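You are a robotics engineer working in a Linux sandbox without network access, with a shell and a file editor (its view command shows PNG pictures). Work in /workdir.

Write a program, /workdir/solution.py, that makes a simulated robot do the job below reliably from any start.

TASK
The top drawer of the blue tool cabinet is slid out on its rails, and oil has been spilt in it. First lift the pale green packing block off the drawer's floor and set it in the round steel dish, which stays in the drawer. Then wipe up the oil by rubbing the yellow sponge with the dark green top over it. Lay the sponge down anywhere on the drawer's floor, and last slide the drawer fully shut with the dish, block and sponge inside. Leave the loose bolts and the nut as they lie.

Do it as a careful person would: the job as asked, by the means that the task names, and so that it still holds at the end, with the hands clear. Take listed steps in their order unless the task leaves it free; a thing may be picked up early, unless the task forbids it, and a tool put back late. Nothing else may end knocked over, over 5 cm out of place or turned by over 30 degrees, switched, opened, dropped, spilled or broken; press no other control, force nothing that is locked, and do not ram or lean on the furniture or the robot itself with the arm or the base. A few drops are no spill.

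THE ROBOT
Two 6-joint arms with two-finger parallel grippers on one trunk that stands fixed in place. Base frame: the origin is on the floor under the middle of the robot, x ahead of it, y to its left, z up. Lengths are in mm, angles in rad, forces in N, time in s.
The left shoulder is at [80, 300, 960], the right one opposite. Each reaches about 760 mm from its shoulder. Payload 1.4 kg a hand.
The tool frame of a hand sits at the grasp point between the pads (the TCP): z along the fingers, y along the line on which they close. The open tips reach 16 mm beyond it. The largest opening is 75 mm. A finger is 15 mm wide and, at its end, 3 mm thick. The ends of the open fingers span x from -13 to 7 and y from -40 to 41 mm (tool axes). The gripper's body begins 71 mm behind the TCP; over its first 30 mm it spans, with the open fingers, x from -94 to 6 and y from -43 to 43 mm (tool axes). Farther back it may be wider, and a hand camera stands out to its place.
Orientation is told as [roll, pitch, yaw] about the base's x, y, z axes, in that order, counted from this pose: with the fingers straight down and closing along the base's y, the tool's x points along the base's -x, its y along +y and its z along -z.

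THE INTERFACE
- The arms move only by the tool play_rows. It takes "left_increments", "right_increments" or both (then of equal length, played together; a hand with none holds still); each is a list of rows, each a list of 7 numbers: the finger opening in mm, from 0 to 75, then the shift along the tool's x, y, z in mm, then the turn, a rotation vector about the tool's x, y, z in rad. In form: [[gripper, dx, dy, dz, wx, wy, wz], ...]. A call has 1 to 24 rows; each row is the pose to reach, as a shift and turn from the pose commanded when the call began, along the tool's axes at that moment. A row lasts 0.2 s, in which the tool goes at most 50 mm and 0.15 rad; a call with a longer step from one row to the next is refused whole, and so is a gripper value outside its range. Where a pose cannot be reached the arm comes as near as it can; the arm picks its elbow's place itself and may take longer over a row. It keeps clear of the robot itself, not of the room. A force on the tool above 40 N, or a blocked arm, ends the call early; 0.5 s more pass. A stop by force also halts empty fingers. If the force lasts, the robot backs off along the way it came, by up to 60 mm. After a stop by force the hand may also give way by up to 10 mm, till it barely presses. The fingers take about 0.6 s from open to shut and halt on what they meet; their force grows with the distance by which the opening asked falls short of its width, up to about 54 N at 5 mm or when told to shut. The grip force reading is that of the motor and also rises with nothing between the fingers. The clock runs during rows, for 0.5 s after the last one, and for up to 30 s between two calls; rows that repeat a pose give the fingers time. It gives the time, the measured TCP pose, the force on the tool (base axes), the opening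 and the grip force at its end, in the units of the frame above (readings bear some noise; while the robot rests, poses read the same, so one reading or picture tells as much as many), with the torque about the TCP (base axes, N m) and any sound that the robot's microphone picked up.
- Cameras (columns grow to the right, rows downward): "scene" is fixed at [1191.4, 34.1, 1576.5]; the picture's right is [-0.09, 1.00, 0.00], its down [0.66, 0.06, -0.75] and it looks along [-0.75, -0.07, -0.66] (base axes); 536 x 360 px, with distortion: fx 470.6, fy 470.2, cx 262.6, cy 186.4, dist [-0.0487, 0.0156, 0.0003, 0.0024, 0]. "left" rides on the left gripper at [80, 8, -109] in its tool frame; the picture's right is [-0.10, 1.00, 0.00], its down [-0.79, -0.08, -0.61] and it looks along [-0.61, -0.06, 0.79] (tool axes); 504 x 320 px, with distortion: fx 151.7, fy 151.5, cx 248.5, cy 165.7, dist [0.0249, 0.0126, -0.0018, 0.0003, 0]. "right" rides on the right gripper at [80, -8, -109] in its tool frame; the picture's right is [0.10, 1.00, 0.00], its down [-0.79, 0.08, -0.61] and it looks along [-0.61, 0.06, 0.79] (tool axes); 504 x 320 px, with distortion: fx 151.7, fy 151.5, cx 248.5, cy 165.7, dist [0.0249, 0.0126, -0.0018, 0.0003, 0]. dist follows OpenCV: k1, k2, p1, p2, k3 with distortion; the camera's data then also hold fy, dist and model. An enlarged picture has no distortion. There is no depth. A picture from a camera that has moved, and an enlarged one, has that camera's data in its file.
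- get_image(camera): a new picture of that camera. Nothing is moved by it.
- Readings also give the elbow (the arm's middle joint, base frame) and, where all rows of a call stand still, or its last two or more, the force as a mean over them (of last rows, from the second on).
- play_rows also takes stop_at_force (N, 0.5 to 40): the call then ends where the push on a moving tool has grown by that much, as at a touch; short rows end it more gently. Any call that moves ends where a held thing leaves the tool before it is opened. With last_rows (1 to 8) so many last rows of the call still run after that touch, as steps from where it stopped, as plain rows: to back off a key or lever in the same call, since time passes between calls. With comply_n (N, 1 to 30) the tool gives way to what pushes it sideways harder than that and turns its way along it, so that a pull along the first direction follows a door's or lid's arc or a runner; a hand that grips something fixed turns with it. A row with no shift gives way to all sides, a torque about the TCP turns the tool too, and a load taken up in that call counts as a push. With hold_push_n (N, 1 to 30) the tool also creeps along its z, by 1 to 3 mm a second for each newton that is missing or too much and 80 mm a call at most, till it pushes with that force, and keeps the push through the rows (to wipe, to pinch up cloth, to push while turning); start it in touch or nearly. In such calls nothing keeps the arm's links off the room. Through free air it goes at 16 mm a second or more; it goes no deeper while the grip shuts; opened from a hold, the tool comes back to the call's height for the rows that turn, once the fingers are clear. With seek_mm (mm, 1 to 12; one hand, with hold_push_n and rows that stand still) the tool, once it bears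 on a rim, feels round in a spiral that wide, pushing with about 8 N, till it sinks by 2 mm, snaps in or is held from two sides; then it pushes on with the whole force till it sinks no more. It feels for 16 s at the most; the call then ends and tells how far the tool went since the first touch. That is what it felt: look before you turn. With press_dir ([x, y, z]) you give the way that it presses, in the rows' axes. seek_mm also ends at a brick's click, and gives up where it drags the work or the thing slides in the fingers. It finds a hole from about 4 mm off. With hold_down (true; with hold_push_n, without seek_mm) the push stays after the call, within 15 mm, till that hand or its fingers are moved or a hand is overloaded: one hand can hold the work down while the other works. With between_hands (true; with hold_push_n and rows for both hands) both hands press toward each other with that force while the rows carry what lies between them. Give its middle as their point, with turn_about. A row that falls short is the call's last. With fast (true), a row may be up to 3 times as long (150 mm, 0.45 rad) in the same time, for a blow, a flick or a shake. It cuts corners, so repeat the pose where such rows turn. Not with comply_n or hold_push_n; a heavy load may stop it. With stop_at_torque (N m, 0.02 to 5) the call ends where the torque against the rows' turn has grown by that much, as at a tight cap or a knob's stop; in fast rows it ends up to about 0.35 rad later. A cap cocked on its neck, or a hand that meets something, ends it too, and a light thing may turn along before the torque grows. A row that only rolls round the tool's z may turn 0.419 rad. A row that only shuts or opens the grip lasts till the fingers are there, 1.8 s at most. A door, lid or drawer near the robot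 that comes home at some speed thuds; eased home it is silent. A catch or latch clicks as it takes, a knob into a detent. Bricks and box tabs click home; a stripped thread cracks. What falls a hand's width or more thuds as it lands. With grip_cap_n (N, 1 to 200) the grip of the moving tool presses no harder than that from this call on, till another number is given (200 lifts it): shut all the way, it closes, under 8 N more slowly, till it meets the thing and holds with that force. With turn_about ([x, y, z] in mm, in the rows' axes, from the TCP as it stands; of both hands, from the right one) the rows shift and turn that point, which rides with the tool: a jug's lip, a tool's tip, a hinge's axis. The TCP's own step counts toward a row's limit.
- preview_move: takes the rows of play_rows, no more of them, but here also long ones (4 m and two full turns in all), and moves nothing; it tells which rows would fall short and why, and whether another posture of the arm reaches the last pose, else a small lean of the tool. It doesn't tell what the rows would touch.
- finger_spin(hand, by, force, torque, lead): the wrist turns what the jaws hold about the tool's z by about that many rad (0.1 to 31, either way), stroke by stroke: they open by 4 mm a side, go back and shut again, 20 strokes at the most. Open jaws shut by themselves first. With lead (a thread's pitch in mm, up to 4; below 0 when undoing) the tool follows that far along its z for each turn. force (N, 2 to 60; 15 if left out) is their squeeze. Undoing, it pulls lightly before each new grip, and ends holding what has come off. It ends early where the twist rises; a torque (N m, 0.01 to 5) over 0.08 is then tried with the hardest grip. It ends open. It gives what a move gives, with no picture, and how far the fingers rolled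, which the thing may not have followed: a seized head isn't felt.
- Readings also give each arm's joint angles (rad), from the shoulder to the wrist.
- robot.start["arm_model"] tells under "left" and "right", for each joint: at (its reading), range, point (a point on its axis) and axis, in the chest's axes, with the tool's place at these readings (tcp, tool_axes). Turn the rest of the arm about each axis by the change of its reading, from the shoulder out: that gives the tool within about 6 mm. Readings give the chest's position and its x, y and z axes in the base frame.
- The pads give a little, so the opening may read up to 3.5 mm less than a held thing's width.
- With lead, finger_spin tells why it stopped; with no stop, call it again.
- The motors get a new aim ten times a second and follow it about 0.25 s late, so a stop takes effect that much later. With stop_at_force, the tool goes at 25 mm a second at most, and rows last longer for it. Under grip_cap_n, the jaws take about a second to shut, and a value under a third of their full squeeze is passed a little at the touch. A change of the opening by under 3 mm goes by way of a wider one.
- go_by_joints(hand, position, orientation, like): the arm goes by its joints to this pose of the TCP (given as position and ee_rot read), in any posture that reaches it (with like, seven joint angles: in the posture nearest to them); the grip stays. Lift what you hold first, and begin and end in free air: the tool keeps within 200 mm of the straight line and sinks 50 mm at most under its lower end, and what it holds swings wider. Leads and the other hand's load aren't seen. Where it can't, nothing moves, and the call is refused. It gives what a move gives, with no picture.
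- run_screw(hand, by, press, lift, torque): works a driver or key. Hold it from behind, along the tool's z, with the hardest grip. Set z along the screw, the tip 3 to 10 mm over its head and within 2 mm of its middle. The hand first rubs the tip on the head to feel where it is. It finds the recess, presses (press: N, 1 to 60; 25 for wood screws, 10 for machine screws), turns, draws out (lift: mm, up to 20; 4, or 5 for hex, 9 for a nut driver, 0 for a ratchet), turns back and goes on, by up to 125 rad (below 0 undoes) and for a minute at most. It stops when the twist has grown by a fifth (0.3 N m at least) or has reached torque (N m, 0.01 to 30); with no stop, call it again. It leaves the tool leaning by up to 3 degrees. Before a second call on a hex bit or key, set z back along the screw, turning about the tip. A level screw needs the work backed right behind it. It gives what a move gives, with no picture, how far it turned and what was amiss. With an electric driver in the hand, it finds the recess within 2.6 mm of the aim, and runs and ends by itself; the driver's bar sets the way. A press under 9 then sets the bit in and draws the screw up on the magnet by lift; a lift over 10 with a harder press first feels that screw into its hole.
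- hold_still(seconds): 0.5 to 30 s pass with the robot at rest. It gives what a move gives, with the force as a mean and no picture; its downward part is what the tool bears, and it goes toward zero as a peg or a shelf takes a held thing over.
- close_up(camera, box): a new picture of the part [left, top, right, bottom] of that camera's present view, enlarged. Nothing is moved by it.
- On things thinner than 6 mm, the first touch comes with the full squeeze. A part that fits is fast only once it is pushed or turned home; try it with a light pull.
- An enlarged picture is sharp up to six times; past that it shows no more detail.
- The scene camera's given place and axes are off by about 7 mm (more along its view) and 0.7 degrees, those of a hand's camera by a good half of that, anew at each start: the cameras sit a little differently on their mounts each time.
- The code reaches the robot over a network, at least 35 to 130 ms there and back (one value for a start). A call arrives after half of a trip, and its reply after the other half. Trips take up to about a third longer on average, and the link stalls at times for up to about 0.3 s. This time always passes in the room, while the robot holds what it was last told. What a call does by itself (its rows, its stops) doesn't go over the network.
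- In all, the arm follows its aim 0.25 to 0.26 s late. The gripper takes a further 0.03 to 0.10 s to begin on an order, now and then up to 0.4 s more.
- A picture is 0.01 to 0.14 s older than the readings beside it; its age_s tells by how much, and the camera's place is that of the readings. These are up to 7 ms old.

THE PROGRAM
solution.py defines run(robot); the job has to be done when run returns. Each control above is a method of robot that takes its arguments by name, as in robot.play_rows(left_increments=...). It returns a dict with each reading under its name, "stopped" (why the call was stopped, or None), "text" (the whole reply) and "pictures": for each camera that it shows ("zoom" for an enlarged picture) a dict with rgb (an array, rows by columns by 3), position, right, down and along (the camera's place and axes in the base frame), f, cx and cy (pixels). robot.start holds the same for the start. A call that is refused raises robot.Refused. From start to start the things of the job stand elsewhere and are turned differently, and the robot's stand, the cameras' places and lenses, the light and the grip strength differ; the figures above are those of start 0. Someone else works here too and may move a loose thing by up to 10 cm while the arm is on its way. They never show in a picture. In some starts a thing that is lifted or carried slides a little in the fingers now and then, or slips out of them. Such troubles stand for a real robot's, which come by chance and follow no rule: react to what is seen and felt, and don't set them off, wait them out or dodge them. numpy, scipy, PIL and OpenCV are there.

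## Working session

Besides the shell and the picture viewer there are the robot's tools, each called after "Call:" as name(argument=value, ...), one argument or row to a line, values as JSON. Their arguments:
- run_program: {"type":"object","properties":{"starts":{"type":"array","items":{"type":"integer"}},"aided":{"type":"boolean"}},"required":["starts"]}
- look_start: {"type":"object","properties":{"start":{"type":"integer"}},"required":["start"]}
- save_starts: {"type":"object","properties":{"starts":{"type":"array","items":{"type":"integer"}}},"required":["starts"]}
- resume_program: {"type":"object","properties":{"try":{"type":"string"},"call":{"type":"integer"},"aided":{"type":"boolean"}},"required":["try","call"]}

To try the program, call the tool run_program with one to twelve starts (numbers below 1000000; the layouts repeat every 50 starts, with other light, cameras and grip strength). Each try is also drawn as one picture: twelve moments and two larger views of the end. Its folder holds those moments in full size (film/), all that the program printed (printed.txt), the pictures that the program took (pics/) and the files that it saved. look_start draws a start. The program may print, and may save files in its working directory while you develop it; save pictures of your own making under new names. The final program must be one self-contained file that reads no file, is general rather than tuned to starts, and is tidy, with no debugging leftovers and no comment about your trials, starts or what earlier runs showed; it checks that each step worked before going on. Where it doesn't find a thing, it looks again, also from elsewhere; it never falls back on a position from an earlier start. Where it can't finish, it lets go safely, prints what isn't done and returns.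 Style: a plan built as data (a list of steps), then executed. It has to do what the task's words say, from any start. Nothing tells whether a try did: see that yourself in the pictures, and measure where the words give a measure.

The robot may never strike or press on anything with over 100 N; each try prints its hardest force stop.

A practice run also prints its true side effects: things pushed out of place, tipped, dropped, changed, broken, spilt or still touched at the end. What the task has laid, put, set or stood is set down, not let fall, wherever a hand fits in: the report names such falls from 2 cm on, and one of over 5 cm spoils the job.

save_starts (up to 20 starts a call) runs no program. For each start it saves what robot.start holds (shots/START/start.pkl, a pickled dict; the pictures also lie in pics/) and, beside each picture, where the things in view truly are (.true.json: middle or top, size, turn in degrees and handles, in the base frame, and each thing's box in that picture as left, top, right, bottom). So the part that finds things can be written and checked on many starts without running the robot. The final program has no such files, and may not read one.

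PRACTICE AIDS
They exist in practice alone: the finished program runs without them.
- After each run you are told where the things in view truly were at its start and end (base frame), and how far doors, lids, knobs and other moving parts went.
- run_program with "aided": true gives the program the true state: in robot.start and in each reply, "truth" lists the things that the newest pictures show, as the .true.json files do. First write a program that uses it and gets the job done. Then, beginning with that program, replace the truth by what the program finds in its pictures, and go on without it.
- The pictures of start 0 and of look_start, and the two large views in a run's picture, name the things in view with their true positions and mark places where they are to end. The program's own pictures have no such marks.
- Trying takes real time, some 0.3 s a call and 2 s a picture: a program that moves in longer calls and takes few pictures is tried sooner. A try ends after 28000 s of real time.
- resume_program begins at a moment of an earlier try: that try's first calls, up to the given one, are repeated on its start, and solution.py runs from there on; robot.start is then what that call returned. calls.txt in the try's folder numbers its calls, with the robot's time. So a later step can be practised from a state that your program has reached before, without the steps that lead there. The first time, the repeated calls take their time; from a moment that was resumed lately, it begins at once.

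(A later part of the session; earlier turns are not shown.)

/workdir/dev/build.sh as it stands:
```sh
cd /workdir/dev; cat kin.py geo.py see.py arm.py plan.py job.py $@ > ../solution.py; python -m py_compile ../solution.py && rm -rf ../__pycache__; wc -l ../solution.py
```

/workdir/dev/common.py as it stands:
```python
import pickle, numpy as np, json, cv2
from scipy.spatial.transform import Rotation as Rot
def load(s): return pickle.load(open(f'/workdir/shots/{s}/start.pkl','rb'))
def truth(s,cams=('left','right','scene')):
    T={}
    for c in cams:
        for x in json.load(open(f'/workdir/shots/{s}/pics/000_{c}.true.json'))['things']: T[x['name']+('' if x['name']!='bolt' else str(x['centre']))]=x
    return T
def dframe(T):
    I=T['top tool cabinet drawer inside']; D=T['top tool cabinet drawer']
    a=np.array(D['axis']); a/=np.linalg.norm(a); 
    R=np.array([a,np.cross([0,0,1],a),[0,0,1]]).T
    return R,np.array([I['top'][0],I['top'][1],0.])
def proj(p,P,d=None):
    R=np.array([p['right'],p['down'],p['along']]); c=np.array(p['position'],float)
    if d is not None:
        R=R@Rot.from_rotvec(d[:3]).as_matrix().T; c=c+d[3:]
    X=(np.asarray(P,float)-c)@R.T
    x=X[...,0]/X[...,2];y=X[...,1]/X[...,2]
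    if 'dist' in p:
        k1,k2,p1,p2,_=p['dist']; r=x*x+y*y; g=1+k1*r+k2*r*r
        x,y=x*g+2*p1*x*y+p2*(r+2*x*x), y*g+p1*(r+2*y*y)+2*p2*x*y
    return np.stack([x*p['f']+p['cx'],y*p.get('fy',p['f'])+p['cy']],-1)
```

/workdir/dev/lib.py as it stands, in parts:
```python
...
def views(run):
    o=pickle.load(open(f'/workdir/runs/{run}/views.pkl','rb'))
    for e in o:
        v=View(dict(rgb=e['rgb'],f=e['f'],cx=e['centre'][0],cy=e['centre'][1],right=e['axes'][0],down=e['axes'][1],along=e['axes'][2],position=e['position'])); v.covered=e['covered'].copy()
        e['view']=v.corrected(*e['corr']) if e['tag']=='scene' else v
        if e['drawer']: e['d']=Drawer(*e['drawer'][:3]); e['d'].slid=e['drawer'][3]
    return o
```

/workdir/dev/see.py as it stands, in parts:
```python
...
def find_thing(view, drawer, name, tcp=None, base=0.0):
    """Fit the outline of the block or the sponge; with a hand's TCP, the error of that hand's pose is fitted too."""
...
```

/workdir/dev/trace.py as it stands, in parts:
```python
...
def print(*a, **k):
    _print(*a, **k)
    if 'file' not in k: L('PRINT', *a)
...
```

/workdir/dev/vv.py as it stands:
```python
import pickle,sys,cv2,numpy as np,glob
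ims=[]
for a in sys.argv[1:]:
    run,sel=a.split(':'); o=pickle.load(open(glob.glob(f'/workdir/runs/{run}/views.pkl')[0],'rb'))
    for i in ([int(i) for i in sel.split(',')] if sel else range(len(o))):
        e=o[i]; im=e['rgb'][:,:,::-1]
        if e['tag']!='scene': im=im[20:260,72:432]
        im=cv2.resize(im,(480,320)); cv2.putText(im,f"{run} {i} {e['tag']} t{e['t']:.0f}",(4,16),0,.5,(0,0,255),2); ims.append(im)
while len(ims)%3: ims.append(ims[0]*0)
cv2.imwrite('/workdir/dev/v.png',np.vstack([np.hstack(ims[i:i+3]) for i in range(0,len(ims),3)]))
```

```bash
cd /workdir; cat dev/geo.py dev/trace.py dev/f9.py dev/lib.py; cat dev/a.txt dev/b.txt
```

```text
FLOOR = 795.0
FRONT, SIDE, FACE, TRAVEL = 201.0, 300.0, -152.0, 375.0
HANDLE, HANDLE_Z = 255.0, 912.0
DISH_RADIUS, DISH_HEIGHT, DISH_FLOOR, DISH_BASE = 74.0, 42.0, 62.0, 14.0
SIZES = {"block": np.array([72.0, 40.0, 16.0]), "sponge": np.array([90.0, 60.0, 31.0])}
TIP, OPEN, ARM_RADIUS = 16.0, 75.0, 48.0
UP = np.array([0.0, 0.0, 1.0])

# Boxes (low corner, high corner) in the drawer's frame: u out along the rails, v across, z up.
SLIDING = np.array([[[FRONT, -315, 780], [219, 315, 932]], [[219, -300, 895], [HANDLE, 300, 922]],
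                    [[FACE, SIDE, 780], [FRONT, SIDE + 3, 899]], [[FACE, -SIDE - 3, 780], [FRONT, -SIDE, 899]]])
STANDING = np.array([[[-620, -342, 0], [FACE, 342, 969]], [[-620, -330, 960], [-240, 330, 1065]],
                     [[-620, -330, 960], [-370, 330, 1260]]], float)

# Balls (x, y, z, radius) in the tool's frame; a finger's y counts from its pad.
FINGER = np.array([[4, 1.5, 13, 3], [-7, 1.5, 13, 3], [3, 3, 0, 4], [-17, 3, 0, 4], [1, 6, -18, 6], [-30, 5, -18, 5],
                   [-2, 10, -36, 9], [-25, 10, -36, 9], [-48, 8, -38, 8], [-4, 17, -58, 12], [-30, 17, -58, 12],
                   [-58, 15, -60, 11], [-88, 13, -63, 9]], float)
BODY = np.array([[x, y, -79, 11] for x in (-84, -44, -4) for y in (-34, 0, 34)]
                + [[-44, 0, z, 31] for z in (-105, -135, -165)]
                + [[-82, 0, -102, 17], [10, 0, -118, 10], [35, 0, -118, 10], [60, 0, -118, 11], [86, 0, -120, 21]], float)


def hand_balls(opening):
    finger = FINGER + [0, opening / 2, 0, 0]
    return np.vstack([finger, finger * [1, -1, 1, 1], BODY])


def box_distance(points, boxes):
    points = np.ascontiguousarray(np.moveaxis(points, -1, 0), np.float32)
    nearest = np.inf
    for low, high in boxes.tolist():
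        beyond = np.array([np.maximum(a - p, p - b) for a, b, p in zip(low, high, points)])
        nearest = np.minimum(nearest, np.sqrt((np.maximum(beyond, 0) ** 2).sum(0)) + np.minimum(beyond.max(0), 0))
    return nearest


class Drawer:
    """The frame of the fully open drawer, and how far it has slid in from there."""

    def __init__(self, x, y, heading):
        self.origin, self.axes, self.heading = np.array([x, y, 0.0]), about_z(heading), heading
        self.slid = 0.0

    def local(self, points):
        return (points - self.origin) @ self.axes

    def world(self, points):
        return np.asarray(points, float) @ self.axes.T + self.origin

    def boxes(self):
        return np.vstack([SLIDING - [self.slid, 0, 0], STANDING])


class Obstacles:
    """The furniture, the dish, and upright posts (x, y, radius, height) that stand for other things in the drawer."""

    def __init__(self, drawer, dish=None, posts=()):
        self.drawer, self.dish, self.posts = drawer, dish, posts

    def distance(self, points):
        gap = box_distance(self.drawer.local(points), self.drawer.boxes())
        low = points[..., 2] < FLOOR + DISH_HEIGHT + 60
        x, y, z = (points[low] - FLOOR * UP).T.astype(np.float32)
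        sides = [(np.hypot(x - a, y - b) - radius, z - height) for a, b, radius, height in self.posts]
        if self.dish is not None:
            out = np.hypot(x - self.dish[0], y - self.dish[1])
            wall = np.interp(z, [DISH_BASE, DISH_HEIGHT], [DISH_FLOOR, DISH_RADIUS - 2])
            sides.append((np.maximum(wall - out, out - DISH_RADIUS), z - DISH_HEIGHT))
        nearest = gap[low]
        for beside, above in sides:
            outside = np.hypot(np.maximum(beside, 0), np.maximum(above, 0))
            nearest = np.minimum(nearest, outside + np.minimum(np.maximum(beside, above), 0))
        gap[low] = nearest
        return gap


def search(score, low, high, tribes=16, count=240, rounds=14):
    """The best point of a box for a vectorised score: tribes spread along the first axis evolve, the worst die out."""
    rng = np.random.default_rng(0)
    low, span = np.array(low, float), np.subtract(high, low)
    points = rng.random((tribes, 2 * count, len(low)))
    points[..., 0] = (points[..., 0] + np.arange(tribes)[:, None]) / tribes
    for spread in np.geomspace(0.15, 0.008, rounds):
        values = score((low + points * span).reshape(-1, len(low))).reshape(points.shape[:2])
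        alive = np.argsort(-values.max(1))[:max(2, int(0.88 * len(points)))]
        elite = points[alive[:, None], np.argsort(-values[alive])[:, :count // 20]]
        fresh = np.tile(elite, (1, 19, 1))
        fresh += rng.normal(size=fresh.shape) * spread * rng.random(fresh.shape[:2] + (1,)) * np.r_[0.4, [1.5] * (len(low) - 1)]
        points = np.clip(np.concatenate([elite, fresh], 1), 0, 1)
    return low + elite[0, 0] * span, values.max()


def apply(rot, vector):
    return (rot @ np.asarray(vector, float)[..., None])[..., 0]


def tool_axes(yaw, pitch, roll):
    return about_z(yaw) @ turn(np.multiply.outer(roll, [1, 0, 0])) @ turn(np.multiply.outer(pitch, [0, 1, 0])) @ DOWN


def tip_depth(rot, opening):
    """How far the lowest corner of the fingertips lies below the TCP."""
    down = -rot[..., 2, :]
    return TIP * down[..., 2] + np.maximum(7 * down[..., 0], -10 * down[..., 0]) + np.abs(down[..., 1]) * (opening / 2 + 2)


import pickle, time, traceback
_log = open('log.txt', 'w'); _views = []; _G = {}
def L(*a): print(f"[{_G.get('t',0):.0f}]", *a, file=_log, flush=True)
def R(x, n=0): return np.round(np.asarray(x, float), n).tolist() if n else np.round(np.asarray(x, float)).astype(int).tolist()
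def loc(p):
    d = _G['job'].site.drawer
    return R(d.local(p) - [0, 0, FLOOR]) if d is not None else R(p)
def wrap(owner, name, after):
    f = getattr(owner, name) if not isinstance(owner, dict) else owner[name]
    def g(*a, **k):
        t = time.process_time(); r = f(*a, **k); after(r, time.process_time() - t, *a, **k); return r
    owner.__setitem__(name, g) if isinstance(owner, dict) else setattr(owner, name, g)
def ang(rot):
    z = rot[:, 2]; return f"tilt {np.degrees(np.arccos(-z[2])):.0f} roll {np.degrees(np.arcsin(rot[2,1])):.0f}"
wrap(Job, '__init__', lambda r, t, s, *a: _G.update(job=s))
_play = Hand.play
_moves = []
def _p(s, P, Rr=None, push=None, **k):
    P = np.atleast_2d(P); err = None; before = (s.pos + s.shift, s.rot)
    try: _play(s, P, Rr, push, **k)
    except Setback as e: err = e
    snd = [l for l in s.text.split('\n') if 'heard' in l]
    L('   play', s.side[0], len(P), 'push' if push else '', k or '', loc(s.pos), 'err', R((s.pos - P[-1]) @ (_G['job'].site.drawer.axes if _G['job'].site.drawer else np.eye(3))), 'w', s.width, 'F', R(s.force), *snd, err or '')
    _moves.append(dict(side=s.side, before=before, P=P + s.shift, R=Rr, after=(s.pos + s.shift, s.rot), push=push, force=s.force, err=bool(err), text=s.text))
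    if err: raise err
Hand.play = _p
wrap(Hand, 'note', lambda r, t, s, rep: (_G.update(t=rep.get('t', 0)), _G.update(text=rep.get('text'))))
wrap(Hand, 'register', lambda r, t, s, c: L(' register', s.side, R(c, 1), R(s.shift, 1)))
wrap(Hand, 'calibrate', lambda r, t, s, o: L(' mount', s.side, R(s.mount, 1)))
def _keep(v, tag, **k):
    j = _G['job']; _views.append(dict(tag=tag, t=_G['t'], rgb=v.rgb, f=v.f, centre=v.centre, axes=v.axes, position=v.position, covered=v.covered.copy(), corr=j.site.correction,
        drawer=j.site.drawer and (*j.site.drawer.origin[:2], j.site.drawer.heading, j.site.drawer.slid), dish=j.site.dish, spill=j.site.spill, things={n: (t.centre, t.axes) for n, t in j.site.things.items()}, **k)); L(' view', len(_views) - 1, tag)
wrap(Hand, 'view', lambda v, t, s: _keep(v, s.side, pos=s.pos, rot=s.rot, width=s.width))
wrap(Site, 'scene_view', lambda v, t, s: _keep(v, 'scene'))
G = globals()
def _yaw(a): return round((np.degrees(np.arctan2(a[1, 0], a[0, 0]) - _G['job'].site.drawer.heading) + 90) % 180 - 90)
wrap(G, 'find_thing', lambda r, t, v, d, n, *a, **k: L(' find', n, r and (loc(r.centre), _yaw(r.axes), R(r.rise, 1))))
wrap(G, 'find_dish', lambda r, t, *a, **k: L(' find dish', None if r is None else loc(r)))
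wrap(G, 'find_slide', lambda r, t, *a: L(' slid', r))
def _hold(tag, r, t): L(tag, f'{t:.1f}s', r[0].side, R(r[1].offset), ang(r[1].axes), 'ease', round(r[2], 1))
wrap(Grasps, '__init__', lambda r, t, s, *a: L('grasps', s.name, f'{t:.1f}s', len(s.options)))
wrap(Grasps, 'best', lambda r, t, s: _hold('hold', r, t))
wrap(G, 'plan_drag', lambda r, t, *a: (_hold('drag', r[0], t), L('  goals', [loc(g)[:2] for g in r[1]])))
wrap(G, 'plan_route', lambda r, t, *a: L('route', f'{t:.1f}s', [loc(g)[:2] for g in r]))
for _n in ('plan_block_place', 'plan_aside', 'plan_push', 'plan_survey'):
    wrap(G, _n, lambda r, t, *a, _n=_n, **k: L(_n, f'{t:.1f}s', loc(r[-3]), ang(r[-2]), 'ease', round(r[-1], 1)))
wrap(G, 'plan_wipe', lambda r, t, *a: L('plan_wipe', len(r[0]), loc(r[0][0, 0]), loc(r[0][-1, 1]), ang(r[1]), 'ease', round(r[2], 1)))
wrap(Site, 'find_oil', lambda r, t, s, *a: L(' oil', len(s.oil), len(s.oil) and (R(s.drawer.local(s.oil).min(0)[:2]), R(s.drawer.local(s.oil).max(0)[:2])), [loc(np.r_[p[:2], FLOOR])[:2] + [round(p[2])] for p in s.floor.posts(s.drawer)]))
_run, _print = run, print
def print(*a, **k):
    _print(*a, **k)
    if 'file' not in k: L('PRINT', *a)
def run(robot):
    try: _run(robot)
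    finally: pickle.dump(_views, open('views.pkl', 'wb')); pickle.dump(_moves, open('moves.pkl', 'wb'))
from lib import *
class Fl:
    def posts(s,d): return [(*d.world([u,v,0])[:2],r,12.) for u,v,r in((-76,-90,32),(-62,215,32),(-63,49,11))]
    def room(s,P,d): return np.full(P.shape[:-1],99.)
def desc(h,hold,e): return f"{h.side[0]} e{e:.0f} t{deg(np.arccos(-hold.axes[2,2])):.0f} r{deg(np.arcsin(hold.axes[2,1])):.0f}"
name=sys.argv[1]
for s in eval(sys.argv[2]):
    job,site,H=setup(s); site.floor=Fl(); l=lambda p:','.join(map(str,site.drawer.local(p)[:2].round().astype(int))); t0=time.time()
    if name=='sponge': site.things['block'].centre=site.dish
    b=site.things[name]; out=f"{s:2d} {l(b.centre)} {lyaw(site,b.axes)}"
    for k in range(4):
        g=Grasps(H,site,name)
        if not g.options: out+=' NONE'; break
        p=g.best()
        if p[2]>=5: out+=' = '+desc(*p); break
        way=plan_route(site,name,g.prospects)
        if len(way)<2: out+=' STAY '+desc(*p); break
        q,goals=plan_drag(H,site,name,way)
        if not goals or q[2]<4: out+=' STUCK '+desc(*q); break
        cs=[x-b.axes@q[1].offset for x in goals]; pts=np.vstack([np.linspace(a,c,9) for a,c in zip([b.centre]+cs,cs)]); dry=gap_to(site.oil,name,pts,b.axes)
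        out+=f" | {desc(*q)} {' '.join(map(l,cs))}"+(f' dry {dry[0]:.0f}/{dry.min():.0f}' if name=='block' else ''); b.centre=cs[-1]
    print(out,f'{time.time()-t0:.0f}s',flush=True)
from common import *
import time,sys,types,os
np.set_printoptions(suppress=True,linewidth=200)
rad=np.radians;deg=np.degrees
exec(''.join(open(f'/workdir/dev/{n}.py').read() for n in os.environ.get('MODS','kin geo see arm plan job').split()))
def setup(s):
    S=load(s);T=truth(s);R,o=dframe(T); job=Job(types.SimpleNamespace(start=S)); site=job.site
    site.drawer=Drawer(o[0],o[1],np.arctan2(R[1,0],R[0,0])); site.dish=np.array(T['steel parts dish']['centre'])*[1,1,0]+[0,0,795]
    sp=T['sponge'];C=np.array(sp['corners']);e=max([C[1]-C[0],C[2]-C[1]],key=lambda x:np.linalg.norm(x[:2])); b=T['packing block']
    site.things={'block':Sighting(*b['centre'][:2],rad(b['yaw'])),'sponge':Sighting(*sp['centre'][:2],np.arctan2(e[1],e[0]))}
    t=np.linspace(0,6.28,30); site.oil=site.drawer.world(np.vstack([np.c_[87+k*40*np.cos(t),3+k*48*np.sin(t),t*0+FLOOR] for k in(.25,.5,.75,1)]))
    return job,site,job.hands
def lyaw(site,a): return round((deg(np.arctan2(a[1,0],a[0,0])-site.drawer.heading)+90)%180-90)
def views(run):
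    o=pickle.load(open(f'/workdir/runs/{run}/views.pkl','rb'))
    for e in o:
        v=View(dict(rgb=e['rgb'],f=e['f'],cx=e['centre'][0],cy=e['centre'][1],right=e['axes'][0],down=e['axes'][1],along=e['axes'][2],position=e['position'])); v.covered=e['covered'].copy()
        e['view']=v.corrected(*e['corr']) if e['tag']=='scene' else v
        if e['drawer']: e['d']=Drawer(*e['drawer'][:3]); e['d'].slid=e['drawer'][3]
    return o
 0 148,-67 41 | l e15 t23 r-13 98,-87 48,-87 28,-77 dry 28/4 = l e15 t14 r0 28s
 2 140,-69 -90 | l e15 t38 r-4 140,-79 110,-99 dry 7/7 = l e15 t37 r0 26s
 4 147,-61 47 | l e10 t23 r-9 127,-81 47,-121 27,-141 -13,-161 dry 24/16 = l e15 t17 r0 23s
 6 126,-74 41 = l e8 t32 r0 8s
 8 156,-62 -44 | l e15 t22 r4 136,-82 116,-92 66,-92 dry 15/8 = l e15 t6 r0 24s
10 147,-80 3 | l e5 t36 r4 17,-80 dry 22/14 = l e15 t26 r0 25s
12 145,-51 -32 | l e9 t35 r2 145,-81 125,-91 55,-91 35,-81 dry -1/-1 = l e15 t20 r0 24s
14 148,-53 -77 | l e15 t22 r-0 148,-73 118,-93 dry 2/2 = r e15 t0 r0 25s
16 139,-70 -90 | l e15 t20 r-1 139,-80 119,-100 dry 6/6 = r e15 t0 r0 24s
18 152,-78 -1 = l e12 t37 r0 7s
20 147,-61 9 = l e15 t43 r0 7s
22 151,-69 83 | l e15 t21 r3 131,-89 111,-99 dry 18/15 = r e15 t0 r0 26s
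24 156,-59 80 | l e15 t25 r-19 136,-89 116,-99 dry 19/16 = l e15 t11 r0 29s
26 157,-71 36 | r e15 t51 r23 117,-81 77,-101 27,-81 dry 35/12 = l e14 t43 r0 26s
28 156,-58 88 | l e14 t31 r-20 146,-78 116,-98 dry 15/14 = l e15 t3 r0 28s
30 151,-71 55 | l e15 t14 r-13 91,-101 71,-101 dry 32/14 = l e15 t0 r0 30s
32 156,-64 29 | l e15 t17 r-17 106,-84 dry 26/20 = l e15 t26 r0 26s
34 136,-54 -46 | r e15 t33 r17 136,-84 116,-94 46,-64 16,-44 -4,-4 -4,46 36,86 46,106 dry -6/-6 = l e14 t40 r0 24s
36 123,-64 -18 | l e15 t22 r-3 123,-74 113,-84 33,-84 dry -6/-6 = l e14 t23 r0 25s
38 135,-67 -42 | l e15 t21 r-5 135,-87 115,-97 85,-97 45,-77 dry 3/3 = l e15 t20 r0 22s
40 122,-70 2 | l e15 t29 r0 112,-80 42,-80 22,-70 -8,-40 dry 6/6 = r e15 t37 r0 23s
42 127,-68 -3 = l e12 t26 r0 6s
44 138,-56 20 = l e15 t26 r0 8s
46 148,-60 80 | l e15 t23 r-3 148,-70 118,-100 dry 12/12 = l e15 t11 r0 22s
48 152,-59 33 | l e15 t20 r-15 62,-99 32,-79 dry 21/11 = l e15 t6 r0 24s
 1 125,-63 64 = l e15 t34 r0 7s
 3 124,-74 -40 | l e15 t19 r3 124,-84 114,-94 84,-94 44,-74 dry 0/0 = l e15 t23 r0 26s
 5 139,-70 -90 | l e15 t19 r-7 139,-80 119,-100 dry 6/6 = l e15 t11 r0 25s
 7 140,-69 -90 | l e15 t10 r-6 140,-79 120,-99 dry 7/7 = l e15 t0 r0 23s
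 9 144,-49 -58 | l e15 t16 r-10 144,-69 124,-89 74,-99 dry -3/-3 = l e15 t3 r0 24s
11 140,-69 -90 | l e15 t20 r-8 140,-79 110,-99 dry 7/7 = l e15 t11 r0 23s
13 147,-75 -16 | l e15 t14 r-11 117,-95 87,-85 57,-85 dry 13/12 = l e15 t6 r0 26s
15 132,-55 -80 = r e13 t3 r0 8s
17 148,-53 -77 | l e15 t16 r-12 148,-73 118,-93 dry 2/2 = l e15 t3 r0 22s
19 122,-78 21 = l e15 t29 r0 7s
21 157,-64 60 | l e15 t23 r3 87,-104 67,-104 dry 32/11 = l e15 t11 r0 24s
23 139,-70 -90 | l e15 t20 r-8 139,-80 119,-100 dry 6/6 = l e15 t11 r0 26s
25 158,-63 84 | l e15 t26 r-21 138,-83 118,-93 dry 20/12 = l e15 t14 r0 31s
27 148,-74 -29 | r e15 t48 r6 118,-94 98,-94 18,-54 -12,-14 -12,16 -2,36 dry 15/11 = l e15 t40 r0 26s
29 153,-62 73 | l e15 t33 r-19 133,-82 113,-82 dry 22/3 = l e15 t17 r0 31s
31 141,-87 11 = l e14 t34 r0 8s
33 139,-70 -90 | l e15 t18 r3 139,-80 129,-90 119,-90 dry 6/6 = r e15 t0 r0 27s
35 146,-52 24 NONE 7s
37 140,-69 -90 | l e15 t10 r-6 140,-79 130,-89 120,-89 dry 7/7 = l e15 t3 r0 25s
39 135,-64 -30 | l e15 t21 r-5 135,-84 115,-94 85,-94 35,-74 dry -1/-1 = l e15 t23 r0 22s
41 149,-66 -19 | l e15 t23 r-14 149,-76 119,-96 49,-96 29,-86 dry 9/9 = l e15 t23 r0 24s
43 157,-75 19 = l e11 t46 r0 6s
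45 129,-77 15 = l e15 t34 r0 6s
47 157,-62 -82 | l e15 t24 r1 147,-82 117,-82 dry 14/5 = l e15 t6 r0 24s
49 152,-81 30 | l e15 t20 r-15 102,-81 dry 39/14 = l e15 t23 r0 23s
```

```bash
cd /workdir/dev; export OMP_NUM_THREADS=1; (timeout 560 python f9.py sponge 'range(0,50,2)' > a.txt 2>&1 &) ; timeout 560 python f9.py sponge 'range(1,50,2)' > b.txt 2>&1; sleep 15; cat a.txt b.txt
```

```text
 0 58,141 55 | r e15 t39 r5 48,111 48,-9 = r e11 t33 r-7 17s
 2 69,229 47 | r e15 t0 r-0 49,179 49,149 = l e15 t32 r0 22s
 4 71,117 80 NONE 4s
 6 111,228 -77 | r e15 t44 r2 111,158 101,138 = r e15 t28 r7 19s
 8 132,222 -16 | r e9 t47 r5 72,102 62,92 | l e15 t46 r1 32,62 2,2 = l e15 t38 r-7 32s
10 75,239 47 | l e15 t50 r4 75,219 25,119 = r e13 t49 r-7 15s
12 37,242 -63 = r e9 t49 r7 4s
14 131,129 31 | r e15 t16 r-3 111,69 111,-41 = l e15 t38 r7 16s
16 74,203 11 | r e15 t39 r16 64,183 64,163 44,123 44,73 34,53 34,23 14,-37 = r e15 t32 r0 17s
18 127,256 62 | r e12 t50 r1 117,176 107,156 107,96 97,76 97,46 = l e15 t38 r0 16s
20 84,220 57 | r e15 t51 r5 84,70 94,40 = l e15 t38 r7 14s
22 83,166 4 | r e15 t37 r11 63,106 3,-14 = r e14 t32 r0 14s
24 84,135 -18 | r e15 t41 r4 64,115 14,15 = r e14 t33 r7 15s
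26 34,225 61 = r e7 t23 r7 3s
28 39,231 -80 | r e15 t15 r-14 69,201 99,141 = l e15 t33 r7 14s
30 129,205 66 | r e15 t50 r-1 119,175 119,45 = l e14 t32 r0 14s
32 54,183 -54 | r e15 t49 r1 54,153 44,133 44,73 = l e15 t44 r-7 15s
34 55,221 -64 = r e12 t28 r7 3s
36 54,164 77 | r e15 t48 r2 64,124 104,44 = r e15 t18 r-7 15s
38 115,216 51 | r e15 t36 r11 55,36 55,6 45,-14 = l e15 t44 r7 14s
40 129,230 0 | r e12 t38 r14 9,-10 9,-40 = r e14 t33 r7 15s
42 62,184 -71 = r e8 t49 r7 4s
44 48,168 22 | r e11 t51 r7 68,108 106,27 | l e15 t31 r0 126,-23 = l e15 t38 r7 30s
46 61,134 43 | r e15 t36 r-11 71,104 71,74 111,-6 = l e14 t44 r7 18s
48 133,191 -80 | r e13 t50 r-1 123,171 123,141 113,121 113,91 103,71 = l e14 t38 r-7 17s
 1 159,200 33 | r e4 t35 r-8 149,200 129,170 129,40 119,20 119,0 = l e15 t38 r7 19s
 3 83,131 -77 = r e15 t33 r7 5s
 5 80,186 60 | r e15 t38 r15 70,146 -10,-14 = l e15 t44 r7 18s
 7 105,165 -5 | r e10 t40 r20 85,105 15,-35 = l e15 t33 r-7 17s
 9 167,201 -74 STUCK r e-1 t57 r-17 16s
11 123,177 45 | r e5 t40 r20 103,107 33,-33 = l e13 t44 r7 14s
13 59,184 81 | r e15 t51 r4 59,84 69,64 = l e13 t38 r0 15s
15 74,139 -81 = r e14 t38 r7 3s
17 52,210 71 | r e11 t51 r7 62,190 62,90 82,40 = l e15 t33 r7 16s
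19 117,216 22 | r e9 t24 r-13 117,-34 = l e15 t33 r7 16s
21 37,125 25 | r e15 t40 r0 37,95 7,25 = r e9 t38 r0 16s
23 91,217 4 | r e15 t38 r17 71,147 1,-13 = r e12 t32 r0 18s
25 128,114 -31 | r e12 t38 r12 78,64 18,34 = r e14 t33 r7 15s
27 48,242 51 | r e15 t0 r-0 48,152 = l e15 t23 r-7 15s
29 96,266 27 | l e14 t55 r20 96,166 6,-14 = l e15 t38 r-7 16s
31 116,249 6 | r e10 t50 r2 116,99 126,79 126,-31 136,-51 = l e15 t33 r7 14s
33 118,162 5 | r e15 t39 r13 68,112 -2,-28 = r e13 t32 r0 14s
35 139,140 61 | r e15 t13 r-1 119,130 89,130 69,120 = r e15 t38 r0 15s
37 133,255 55 | r e12 t39 r-12 133,225 123,205 123,135 113,115 113,55 103,35 = l e15 t38 r0 14s
39 120,203 12 | r e15 t39 r10 80,103 10,-37 = r e13 t32 r0 16s
41 174,223 72 | r e5 t56 r-21 154,223 144,213 144,143 129,113 = r e7 t13 r-7 16s
43 132,255 32 | r e9 t34 r-10 132,55 112,-5 = l e15 t38 r7 17s
45 47,150 -29 | r e15 t50 r3 27,90 27,60 7,20 = l e15 t38 r-7 16s
47 52,181 -55 | r e15 t50 r3 52,51 = l e15 t38 r0 17s
49 66,146 -61 = r e15 t38 r7 4s
```

```bash
cd /workdir; cat dev/see.py
```

```text
def corners(low, high):
    return np.array([[x, y, z] for x in (low[0], high[0]) for y in (low[1], high[1]) for z in (low[2], high[2])], float)


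def slab(length, width, radius, heights):
    """Corner points of a rounded rectangle at each of the heights."""
    angle = np.radians([[a + b for b in (0, 45, 90)] for a in (0, 90, 180, 270)])
    centre = np.array([[1, 1], [-1, 1], [-1, -1], [1, -1]]) * [length / 2 - radius, width / 2 - radius]
    flat = (centre[:, None] + radius * np.stack([np.cos(angle), np.sin(angle)], -1)).reshape(-1, 2)
    return np.vstack([np.c_[flat, np.full(len(flat), z)] for z in heights])


SHAPES = {"block": np.vstack([corners((-36, -20, 0), (36, 20, 0)), corners((-30, -14, 16), (30, 14, 16))])[::2],
          "sponge": slab(92, 62, 7, (25, 31))}


def refine(residuals, guess, steps, sigmas, scale, rounds=8, expected=None):
    """Robust least squares, with a prior of the given widths round the guess."""
    x, prior = np.array(guess, float), 1 / np.square(sigmas)
    expected = x.copy() if expected is None else expected
    for _ in range(rounds):
        error = residuals(x) / scale
        slope = np.stack([(residuals(x + h) - residuals(x - h)) / (2 * scale * h.sum()) for h in np.diag(steps)], 1)
        weight = 1 / (1 + error ** 2) ** 1.5 * min(1.0, 150 / len(error))
        x -= np.linalg.solve(slope.T @ (slope * weight[:, None]) + np.diag(prior),
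                             slope.T @ (error * weight) + prior * (x - expected))
    return x


def blocked(eye, points, boxes):
    """Whether a box lies on the line from the eye to each point."""
    hit = np.zeros(np.broadcast(eye, points).shape[:-1], bool)
    way = points - eye + 1e-6
    for low, high in boxes:
        first, second = (low - eye) / way, (high - eye) / way
        hit |= np.maximum(np.minimum(first, second).max(-1), 0) < np.minimum(np.maximum(first, second).min(-1), 1)
    return hit


class View:
    """A picture freed of distortion and colour cast, with its camera."""

    def __init__(self, picture):
        rgb, self.f, self.centre = picture["rgb"], picture["f"], np.array([picture["cx"], picture["cy"]])
        self.axes = np.array([picture["right"], picture["down"], picture["along"]], float)
        self.position = np.array(picture["position"], float)
        self.covered = np.zeros(rgb.shape[:2], np.uint8)
        if picture.get("dist") is not None:
            lens = np.array([[self.f, 0, self.centre[0]], [0, self.f, self.centre[1]], [0, 0, 1]])
            true_lens = lens.copy()
            true_lens[1, 1] = picture.get("fy", self.f)
            maps = cv2.initUndistortRectifyMap(true_lens, np.array(picture["dist"], float), None, lens, rgb.shape[1::-1], cv2.CV_32F)
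            rgb = cv2.remap(rgb, *maps, cv2.INTER_LINEAR, borderMode=cv2.BORDER_REPLICATE)
            self.covered = cv2.remap(self.covered, *maps, cv2.INTER_NEAREST, borderValue=1)
        self.rgb = rgb
        colour = cv2.GaussianBlur(rgb.astype(np.float32), (0, 0), 0.7)
        self.light = colour.mean(2)
        grey = (self.light > 25) & (self.light < 230) & (np.ptp(colour, axis=2) < 0.22 * self.light)
        if grey.sum() > 500:
            colour /= np.median(colour[grey] / self.light[grey, None], 0)
        red, green, blue = np.moveaxis(np.log(colour + 8), 2, 0)
        self.green, self.blue = green - red, blue - green
        self.glare = cv2.dilate((colour.max(2) > 225).astype(np.uint8), np.ones((3, 3))) * (self.green < 0.085)

    def corrected(self, tilt, shift):
        view = copy.copy(self)
        view.axes, view.position = self.axes @ turn(tilt).T, self.position + shift
        return view

    def depth(self, points):
        return (points - self.position) @ self.axes[2]

    def project(self, points):
        seen = (points - self.position) @ self.axes.T
        return seen[..., :2] / np.maximum(seen[..., 2:], 1) * self.f + self.centre

    def onto(self, pixels, height):
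        way = (pixels - self.centre) / self.f @ self.axes[:2] + self.axes[2]
        return self.position + way * ((height - self.position[2]) / np.minimum(way[..., 2:], -1e-3))

    def sample(self, image, pixels, outside=0.0):
        grid = pixels.reshape(-1, pixels.shape[-2], 2).astype(np.float32)
        return cv2.remap(image, grid, None, cv2.INTER_LINEAR, borderValue=outside).reshape(pixels.shape[:-1])

    def cover(self, groups, margin):
        """Mark the outline of each group of balls as hidden."""
        ring = about_z(np.arange(8) * np.pi / 4)[:, :, 0] @ self.axes
        for balls in groups:
            points = (balls[:, None, :3] + ring * (balls[:, 3, None, None] + margin)).reshape(-1, 3)
            points = points[self.depth(points) > 15]
            if len(points) > 2:
                cv2.fillConvexPoly(self.covered, cv2.convexHull(self.project(points).astype(np.int32)), 1)

    def shows(self, points, drawer, margin=4.0):
        """Whether each point is in the picture, behind neither the robot nor the furniture."""
        boxes = drawer.boxes()[:len(SLIDING) + 1] + np.array([[-margin], [margin]])
        pixels = self.project(points)
        inside = np.all((pixels > 2) & (pixels < np.array(self.light.shape[::-1]) - 3), -1)
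        free = self.sample(self.covered, pixels) == 0
        return inside & free & ~blocked(drawer.local(self.position), drawer.local(points), boxes)

    def blueness(self):
        return np.where(self.blue > 0.02, np.clip((self.blue + self.green - 0.12) / 0.24, 0, 1), 0).astype(np.float32)


def paint_cabinet(view, drawer, slid=0.0):
    """How blue each pixel would be, with the drawer slid in that far."""
    inner, outer = 204 - slid, 219 - slid
    parts = [[(((-600, -338, 500), (-162, 338, 950)), 255), (((-600, -342, 933), (FACE, 342, 960)), 255),
              (((-600, -330, 960), (-164, 330, 960)), 0), (((-164, -342, 960), (FACE, 342, 969)), 255),
              (((-550, 330, 960), (FACE, 342, 969)), 255), (((-550, -342, 960), (FACE, -330, 969)), 255)],
             [(((-162, -304, 790), (max(inner, -162), 304, 897)), 0)],
             [(((inner, -315, 789), (outer, 315, 931)), 255)], [(((outer, -298, 912), (HANDLE - slid, 298, 927)), 0)]]
    if drawer.local(view.position)[0] > -162:
        parts[0].insert(1, (((-162, -304, 790), (-162, 304, 933)), 0))
    nearest = int(np.searchsorted([-162, max(inner, -162), outer], drawer.local(view.position)[0]))
    rows, columns = view.light.shape
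    canvas = np.zeros((3 * rows, 3 * columns), np.uint8)
    for index in [*range(nearest), *range(3, nearest, -1), nearest]:
        for box, value in parts[index]:
            outline = (view.project(drawer.world(corners(*box))) * 3 + 1) * 16
            cv2.fillConvexPoly(canvas, cv2.convexHull(outline.astype(np.int32)), value, cv2.LINE_8, 4)
    return cv2.resize(canvas, (columns, rows), interpolation=cv2.INTER_AREA).astype(np.float32) / 255


def find_drawer(view):
    """The open drawer, from the blue edges of its front and of the cabinet's top; None if they don't show."""
    blue, cell = view.blueness(), 6
    grid = np.stack(np.meshgrid(np.arange(-300, 1500, cell), np.arange(-1000, 1000, cell), indexing="ij"), -1)
    flat = {z: cv2.GaussianBlur(view.sample(blue, view.project(np.dstack([grid, np.full(grid.shape[:2], z)]))), (0, 0), 1)
            for z in (930, 968)}
    across, back = np.arange(-300, 301, 30), np.arange(-200, -450, -30)
    marks = ([(211, v, 930, 1) for v in across] + [(243, v, 930, -1) for v in across[::2]]
             + [(-158, v, 968, 1) for v in across] + [(-195, v, 968, -1) for v in across[::2]]
             + [(u, v, 968, 1) for u in back for v in (-336, 336)] + [(u, v, 968, -0.5) for u in back for v in (-305, 305)]
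             + [(211, v, 930, w) for v, w in ((-308, 2), (308, 2), (-345, -2), (345, -2))])
    marks, best = np.array(marks, float), (0, None)
    for heading in np.radians(np.arange(90, 270, 2)):
        shifts = np.rint((marks[:, :3] @ about_z(heading).T)[:, :2] / cell).astype(int)
        score = sum(w * flat[int(z)][110 + i:190 + i, 105 + j:230 + j] for (i, j), (_, _, z, w) in zip(shifts, marks))
        if score.max() > best[0]:
            i, j = np.unravel_index(score.argmax(), score.shape)
            best = (score.max(), [*grid[110 + i, 105 + j], heading])
    if best[1] is None:
        return None
    guess = x = np.r_[best[1], 0, 0, 0]

    def painted(x, blur):
        return cv2.GaussianBlur(paint_cabinet(view.corrected([x[3], x[4], 0], x[5] * UP), Drawer(*x[:3])), (0, 0), blur)

    for blur in (4.0, 2.0, 1.2):
        edges = (np.abs(painted(x, blur) - 0.5) < 0.47) & (view.covered == 0)
        if edges.sum() < 500:
            return None
        seen = cv2.GaussianBlur(blue, (0, 0), blur)[edges]
        x = refine(lambda x: painted(x, blur)[edges] - seen, x, [1.5, 1.5, 0.004, 0.002, 0.002, 1.5],
                   [50, 50, 0.1, 0.008, 0.008, 6], 0.2, 5, guess)
    near = (np.abs(painted(x, 4.0) - 0.5) < 0.48) & (view.covered == 0)
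    if not np.corrcoef(painted(x, 1.0)[near], blue[near])[0, 1] > 0.55:
        return None
    return Drawer(*x[:3]), np.array([x[3], x[4], 0]), x[5] * UP


def find_slide(view, drawer):
    """How far the drawer has slid in; where the picture leaves that open, as near as may be to what was known."""
    blue, free = view.blueness(), (view.covered == 0) & (paint_cabinet(view, drawer, TRAVEL) == 0)

    def misfit(slid):
        return np.square(paint_cabinet(view, drawer, slid) - blue)[free].sum() + 0.05 * abs(slid - drawer.slid)

    rough = min(np.linspace(0, TRAVEL, 51), key=misfit)
    return min(np.clip(rough + np.arange(-6, 7), 0, TRAVEL), key=misfit)


class Sighting:
    """Where a thing lies, and the height error of the hand whose camera saw it."""

    def __init__(self, x, y, yaw, rise=0.0):
        self.centre, self.axes, self.rise = np.array([x, y, FLOOR]), about_z(yaw), rise

    def world(self, points):
        return points @ self.axes.T + self.centre


def green_patches(view, name):
    """Outlines of the patches with the block's pale green or the sponge's dark green, with and without their shaded fringe."""
    tint = view.blue + 0.61 * view.green
    smooth = cv2.GaussianBlur(np.where(view.green > 0.07, tint, 0), (0, 0), 1.5)
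    least = 0.085 if name == "block" else np.clip(9 / (view.light + 8), 0.1, 0.15)
    green = (view.blue < -0.15 * view.green) & (view.light > 14) & (view.green > least)
    for mask in (green & (smooth > -0.008 if name == "block" else smooth < 0.008), green):
        _, labels, stats, _ = cv2.connectedComponentsWithStats(cv2.morphologyEx(mask.astype(np.uint8), cv2.MORPH_OPEN, np.ones((3, 3))))
        for index in 1 + np.argsort(-stats[1:, 4])[:6]:
            patch = labels == index
            if stats[index, 4] > 40 and (np.median(view.green[patch]) < 0.28 if name == "block" else np.median(tint[patch]) < -0.02):
                if mask is green:
                    patch = cv2.fillConvexPoly(np.zeros(patch.shape), cv2.convexHull(cv2.findNonZero(patch.astype(np.uint8))), 1)
                yield max(cv2.findContours(patch.astype(np.uint8), cv2.RETR_EXTERNAL, cv2.CHAIN_APPROX_NONE)[0], key=len)[:, 0]


def find_thing(view, drawer, name, tcp=None, base=0.0):
    """Fit the outline of the block or the sponge; with a hand's TCP, the error of that hand's pose is fitted too."""
    shape, pivot = SHAPES[name], view.position if tcp is None else tcp
    level = FLOOR + base + shape[:, 2].mean()
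    sigmas = [300, 300, 3] + ([1e-6] * 3 if tcp is None else [0.035, 0.035, 5])
    inner = np.stack(np.meshgrid(np.linspace(-.85, .85, 9), np.linspace(-.7, .7, 5), [1.0]), -1).reshape(-1, 3) * shape.max(0)

    def placed(points, x):
        return (points @ about_z(x[2]).T + [x[0], x[1], FLOOR + base - x[5]] - pivot) @ turn([x[3], x[4], 0]) + pivot

    best, dazzled = (0.55, None), cv2.dilate(view.glare, np.ones((3, 3)))
    for edge in green_patches(view, name):
        patch = cv2.fillPoly(np.zeros(view.light.shape, np.float32), [edge], 1)
        middle = view.onto(np.argwhere(patch).mean(0)[::-1], level)
        u, v, _ = drawer.local(middle)
        if not (FACE - 30 < u < FRONT + 30 and abs(v) < SIDE + 30):
            continue
        edge = edge[::len(edge) // 150 + 1].astype(float)
        edge = edge[view.shows(view.onto(edge, level), drawer) & (view.sample(dazzled, edge) == 0)]
        if len(edge) < 15:
            continue
        size = view.depth(middle) / view.f

        def outside(x):
            hull = cv2.convexHull(view.project(placed(shape, x)).astype(np.float32))[:, 0].astype(float)
            normal = (np.roll(hull, -1, 0) - hull)[:, ::-1] * [1, -1]
            normal /= np.linalg.norm(normal, axis=1, keepdims=True)
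            return (edge @ normal.T - (hull * normal).sum(1)).max(1) * size

        steps, scale = [0.3, 0.3, 0.005, 0.003, 0.003, 0.3], max(1.0, 0.8 * size)
        starts = [refine(lambda x: outside(np.r_[x, 0, 0, 0]), [*middle[:2], yaw], steps[:3], sigmas[:3], 6.0, 5)
                  for yaw in np.arange(4) * np.pi / 4]
        for guess in sorted(starts, key=lambda x: np.abs(outside(np.r_[x, 0, 0, 0])).mean())[:2]:
            x = refine(outside, np.r_[guess, 0, 0, 0], steps, sigmas, scale, 10)
            top = placed(inner, x)
            shown = view.shows(top, drawer, 0)
            if shown.mean() > 0.3:
                filled = view.sample(np.maximum(patch, 0.8 * dazzled).astype(np.float32), view.project(top))[shown].mean()
                match = filled * np.mean(1 / (1 + (outside(x) / (3 * scale)) ** 2))
                if match > best[0]:
                    best = (match, Sighting(*x[[0, 1, 2, 5]]))
    return best[1]


def find_dish(view, drawer, near=None, reach=130):
    """The middle of the dish, from the round edge of its rim; None if no such edge stands out."""
    shade = np.log(cv2.GaussianBlur(view.light, (0, 0), 1) + 25)
    spokes = about_z(np.arange(60) * np.pi / 30)[:, :, 0]

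    def score(centres, width):
        rim = centres[:, None] + (DISH_RADIUS - 1) * spokes + DISH_HEIGHT * UP
        shown = view.shows(rim, drawer)
        ring = np.array([view.sample(shade, view.project(rim + k * width * spokes)) for k in (-1, 0, 1)])
        slide = width * np.cross(UP, spokes)
        along = np.abs(view.sample(shade, view.project(rim + slide)) - view.sample(shade, view.project(rim - slide)))
        edge = np.clip((np.abs(np.diff(ring, axis=0)).sum(0) - along) / 0.25, 0, 1)
        return (edge * shown).sum(1) / np.maximum(shown.sum(1), 30)

    def mesh(us, vs):
        return np.stack(np.meshgrid(us, vs, [0.0]), -1).reshape(-1, 3)

    centres = drawer.world(mesh(np.arange(FACE + 50, FRONT - 55, 4), np.arange(55 - SIDE, SIDE - 55, 4)) + FLOOR * UP)
    if near is not None:
        centres = centres[np.linalg.norm(centres - near, axis=1) < reach]
    centres = centres[score(centres, 5).argmax()] + mesh(np.arange(-5, 6), np.arange(-5, 6))
    scores = score(centres, 4)
    return centres[scores.argmax()] if scores.max() > 0.55 else None


def find_tips(view, apex):
    """How far (along the picture's right and down) the wedge of the shut fingers shows from its due place."""
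    across, down = np.meshgrid(np.arange(-28, 28.1, 0.5), np.arange(-36, 36.1, 0.5))
    shade = view.sample(np.log(view.light + 25), view.project(apex) + np.dstack([across, down]) * view.f / view.depth(apex))
    outside = np.maximum(np.abs(across) - np.interp(down, [0, 15, 20], [2, 6.5, 10]), -down)
    band = (np.abs(outside) < 2.5) & (down < 20)
    outer, inner = band & (outside > 0), band & (outside < 0)
    score = cv2.filter2D(shade, -1, outer / outer.sum() - inner / inner.sum()) * (np.hypot(across, down) < 14)
    return np.array([across.flat[score.argmax()], down.flat[score.argmax()]]) if score.max() > 0.25 else None


class FloorMap:
    """The drawer's floor from above: which cells show, and which stand out as yellowish or bright."""

    CELL = 2.0

    def __init__(self, view, drawer, solids):
        u, v = np.meshgrid(np.arange(FACE - TRAVEL, FRONT, self.CELL), np.arange(-SIDE, SIDE, self.CELL))
        self.cells = np.dstack([u, v, np.full(u.shape, FLOOR)])
        points = drawer.world(self.cells - [drawer.slid, 0, 0])
        self.open, pixels = view.shows(points, drawer, 8), view.project(points)
        view = copy.copy(view)
        view.covered = view.covered.copy()
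        view.cover([np.c_[solid, np.zeros(len(solid))] for solid in solids], 9)
        self.shown = self.open & (view.sample(view.covered, pixels) == 0)

        def relief(image):
            flat = view.sample(image, pixels)
            flat = np.where(self.shown, flat - np.median(flat[self.shown]), 0)
            ground = cv2.medianBlur(np.clip(127 * flat + 127.5, 0, 255).astype(np.uint8), 81) / 127 - 1
            return cv2.GaussianBlur(flat - ground, (0, 0), 1.3) * self.shown

        bright = relief(np.log(view.light + 8))
        self.yellow, self.bright = (relief(view.blue) < -0.04) & (bright > -0.3), bright > 0.3
        self.marks = cv2.morphologyEx((self.yellow | self.bright).astype(np.uint8), cv2.MORPH_CLOSE, np.ones((3, 3)))
        self.free, self.parts = self.depth(self.open), []

    def depth(self, mask):
        return cv2.distanceTransform(np.pad(mask.astype(np.uint8), 1), cv2.DIST_L2, 5)[1:-1, 1:-1] * self.CELL

    def points(self, mask, drawer):
        return drawer.world(self.cells[mask] - [drawer.slid, 0, 0])

    def spill(self):
        """The cells of the broadest patch, if it is broad enough for a spill."""
        depth = self.depth(self.marks)
        labels = cv2.connectedComponents(cv2.morphologyEx(self.marks, cv2.MORPH_OPEN, np.ones((5, 5))))[1]
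        return labels == labels.flat[depth.argmax()] if depth.max() > 16 else None

    def near(self, mask, distance):
        return ndimage.distance_transform_edt(~mask) * self.CELL <= distance

    def along(self, way, drawer):
        """The cells under the corners and the legs of a way."""
        bends = (drawer.local(way) + [drawer.slid, 0, 0] - self.cells[0, 0])[:, :2] / self.CELL
        return cv2.polylines(np.zeros(self.marks.shape, np.uint8), [bends.astype(np.int32)], False, 1) > 0

    def traces(self, zone):
        """The cells of a zone that are oily."""
        return (cv2.morphologyEx(self.marks, cv2.MORPH_OPEN, np.ones((5, 5))) > 0) & zone

    def sort_out(self, zone):
        """Tell the bolts and the nut, bright specks away from where oil may be, from the free floor."""
        _, labels, stats, _ = cv2.connectedComponentsWithStats((self.bright & ~self.near(zone, 5)).astype(np.uint8))
        self.parts = [labels == index for index in 1 + np.flatnonzero(stats[1:, 4] > 25)]

    def posts(self, drawer):
        circles = [cv2.minEnclosingCircle(self.points(part, drawer)[:, :2].astype(np.float32)) for part in self.parts]
        return [(x, y, radius, 12.0) for (x, y), radius in circles if radius < 45]

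    def room(self, points, drawer):
        """How far round each point the floor was in view."""
        column, row, _ = np.moveaxis((drawer.local(points) + [drawer.slid, 0, 0] - self.cells[0, 0]) / self.CELL, -1, 0)
        return ndimage.map_coordinates(self.free, [row, column], order=1)
```

```bash
cd /workdir/dev; cat t6.py t7.py g4.py; sh build.sh trace.py; ls ../runs | tail -20
```

```text
from lib import *
import glob
for run in sorted(glob.glob('/workdir/runs/01[78]_*')):
    run=run.split('/')[-1]; out=[]
    for i,e in enumerate(views(run)):
        if e['tag']=='scene' or not e['things'] or e['width']<50: continue
        n='block' if e['width']<57 else 'sponge'; c,a=e['things'][n]; s=find_thing(e['view'],e['d'],n,e['pos'])
        out.append(f"{i}{n[0]}:"+('None' if s is None else f"{(s.centre-c)[:2].round().astype(int).tolist()},{s.rise:.0f},{np.degrees(np.arcsin(np.cross(a[:,0],s.axes[:,0])[2])):.0f}"))
    print(run,*out)
from lib import *
bad=[];E={'block':[],'sponge':[],'dish':[]}
for s in range(50):
    S=load(s);T=truth(s);R,o=dframe(T); job,ts,H=setup(s); v=View(S['pictures']['scene'])
    for h in H: v.cover(h.outline(),10)
    d,ti,sh=find_drawer(v); v=v.corrected(ti,sh)
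    for n in ('block','sponge'):
        f=find_thing(v,d,n); t=ts.things[n]
        if f is None: bad.append((s,n)); continue
        e=[*(d.local(f.centre)-ts.drawer.local(t.centre))[:2],(lyaw(ts,f.axes)-lyaw(ts,t.axes)+90)%180-90]; E[n].append(e)
        if np.abs(e).max()>7: bad.append((s,n,np.round(e).tolist()))
    c=find_dish(v,d)
    if c is None: bad.append((s,'dish'))
    else: E['dish'].append((d.local(c)-ts.drawer.local(ts.dish))[:2])
print(bad); print({k:(np.mean(e,0).round(1),np.std(e,0).round(1)) for k,e in E.items()})
from lib import *
ims=[]
for run,i in (('022_start12',11),('022_start12',14),('022_start35',14)):
    e=views(run)[i]; v=e['view']; tint=v.blue+0.61*v.green; c=v.project(e['things']['block'][0]+8*UP).astype(int)
    ps=list(green_patches(v,'block')); print(run,[(p.sum(),np.median(v.green[p]).round(2)) for p in ps], v.green[c[1],c[0]].round(2),tint[c[1],c[0]].round(3),v.light[c[1],c[0]])
    for dx in range(-22,23,4): print(f"{v.green[c[1],c[0]+dx]:.2f}/{tint[c[1],c[0]+dx]:.2f}/{v.light[c[1],c[0]+dx]:.0f}",end=' ')
    print()
    im=v.rgb.copy(); m=np.any(ps,0) if ps else np.zeros(v.light.shape,bool); im[m&~ndimage.binary_erosion(m)]=(255,0,0); im[v.covered>0]//=2
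    ims.append(cv2.resize(im[c[1]-50:c[1]+50,c[0]-50:c[0]+50,::-1],(300,300),interpolation=0))
cv2.imwrite('v.png',np.hstack(ims))
1424 ../solution.py
021_start17
021_start24
021_start39
021_start8
022_start10
022_start12
022_start26
022_start27
022_start35
022_start39
022_start4
022_start40
023_start4
023_start40
024_start27
024_start39
025_start17
025_start24
026_start24
026_start26
```

```bash
cd /workdir/dev; export OMP_NUM_THREADS=1; cat > t8.py <<'E'
from lib import *
import glob
for run in sys.argv[1:]:
    out=[]
    for i,e in enumerate(views(run)):
        if e['tag']=='scene' or not e['things']: continue
        n=min(e['things'],key=lambda n:np.linalg.norm((e['things'][n][0]-e['pos'])[:2]))
        c,a=e['things'][n]
        if np.linalg.norm((c-e['pos'])[:2])>70: continue
        s=find_thing(e['view'],e['d'],n,e['pos'])
        out.append(f"{i}{n[0]}:"+('None' if s is None else f"{np.linalg.norm((s.centre-c)[:2]):.0f}"))
    print(run,*out,flush=True)
E
(timeout 570 python t7.py > a.txt 2>&1 &); timeout 570 python t8.py 022_start12 022_start35 022_start10 022_start26 022_start27 022_start39 021_start17 021_start24 021_start8; sleep 20; cat a.txt
```

```text
022_start12 6b:337 7b:337 9b:3 10b:1 11b:1 13b:5 14b:4 16b:1 17b:1 18b:8 19b:6 21b:7 22b:2 26s:4 27s:2 29s:14 30s:1 32s:2 33s:3 36s:5 37s:2 39s:1 40s:4 41s:0 43s:5 44s:2 47s:4 48s:3 49s:3 51s:4 52s:3 54s:2 55s:3 56s:2 59s:6 60s:1
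022_start35 6b:13 7b:5 8b:4 10b:2 11b:3 13b:1 14b:1 16b:1 17b:1 19b:1 20b:4 21b:6 23b:7 24b:2 27b:8 28b:2 29b:4 31b:7 32b:4 34b:5 35b:2 36b:5 39b:9 40b:150 42b:3 43b:4 44b:2 46b:3 47b:2 50b:1 51b:2 53b:3 54b:2 55b:2 57b:4 58b:2 59b:1 62b:6 63b:1 64b:3 66b:5 67b:1 68b:7 69b:4 70b:9 72b:8 73b:0 76b:5 77b:1 79b:8 80b:3
022_start10
022_start26 6b:17 7b:10 8b:4 10b:15 11b:6 12b:1 19s:8 20s:1 22s:11 24s:11 26s:12 28s:11 30s:12 32s:12 34s:11 36s:10
022_start27 6b:7 7b:2 8b:1 10b:6 11b:3 12b:1 14b:4 15b:5 17b:4 18b:4 20b:3 21b:1 23b:2 24b:4 26b:8 27b:5 29b:7 30b:4 31b:2
022_start39 6b:19 7b:3 9b:16 10b:5 11b:2 15s:18 17s:6 18s:4 19s:1 22s:5 23s:1 25s:5 26s:5 27s:1 29s:30
021_start17 6b:9 7b:3 9b:2 10b:1 14s:7 15s:3 16s:8 17s:2 18s:6 20s:5 21s:3 22s:1
021_start24 6b:10 7b:2 9b:2 10b:1 15s:17 16s:3 18s:1 19s:3 20s:0 22s:3 23s:1
021_start8 6b:10 7b:3 8b:1 10b:4 11b:3 12b:2 16s:12 17s:3 18s:1 20s:1 21s:1
```

```bash
cd /workdir/dev; cat a.txt; grep -n -A2 -E "view (6|7) " ../runs/022_start12/log.txt; grep -n -A2 -E "view (40) " ../runs/022_start35/log.txt; python vv.py 022_start12:6,7 022_start35:40
```

```text
32:[40]  view 6 left
33-[40]  find block ([145, -50, 0], -33, -2.1)
34-[40]  register left [2.6, -2.1, 2.1] [2.6, -2.1, 2.1]
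--
38:[44]  view 7 left
39-[44]  find block ([147, -52, 0], -33, 1.5)
40-[44]  register left [0.0, -0.6, -1.5] [2.6, -2.7, 0.6]
351:[453]  view 40 right
352-[453]  find block ([20, 117, 0], -25, 2.7)
353-[453]  register right [0.3, -0.5, -2.7] [8.6, 6.7, -9.4]
```

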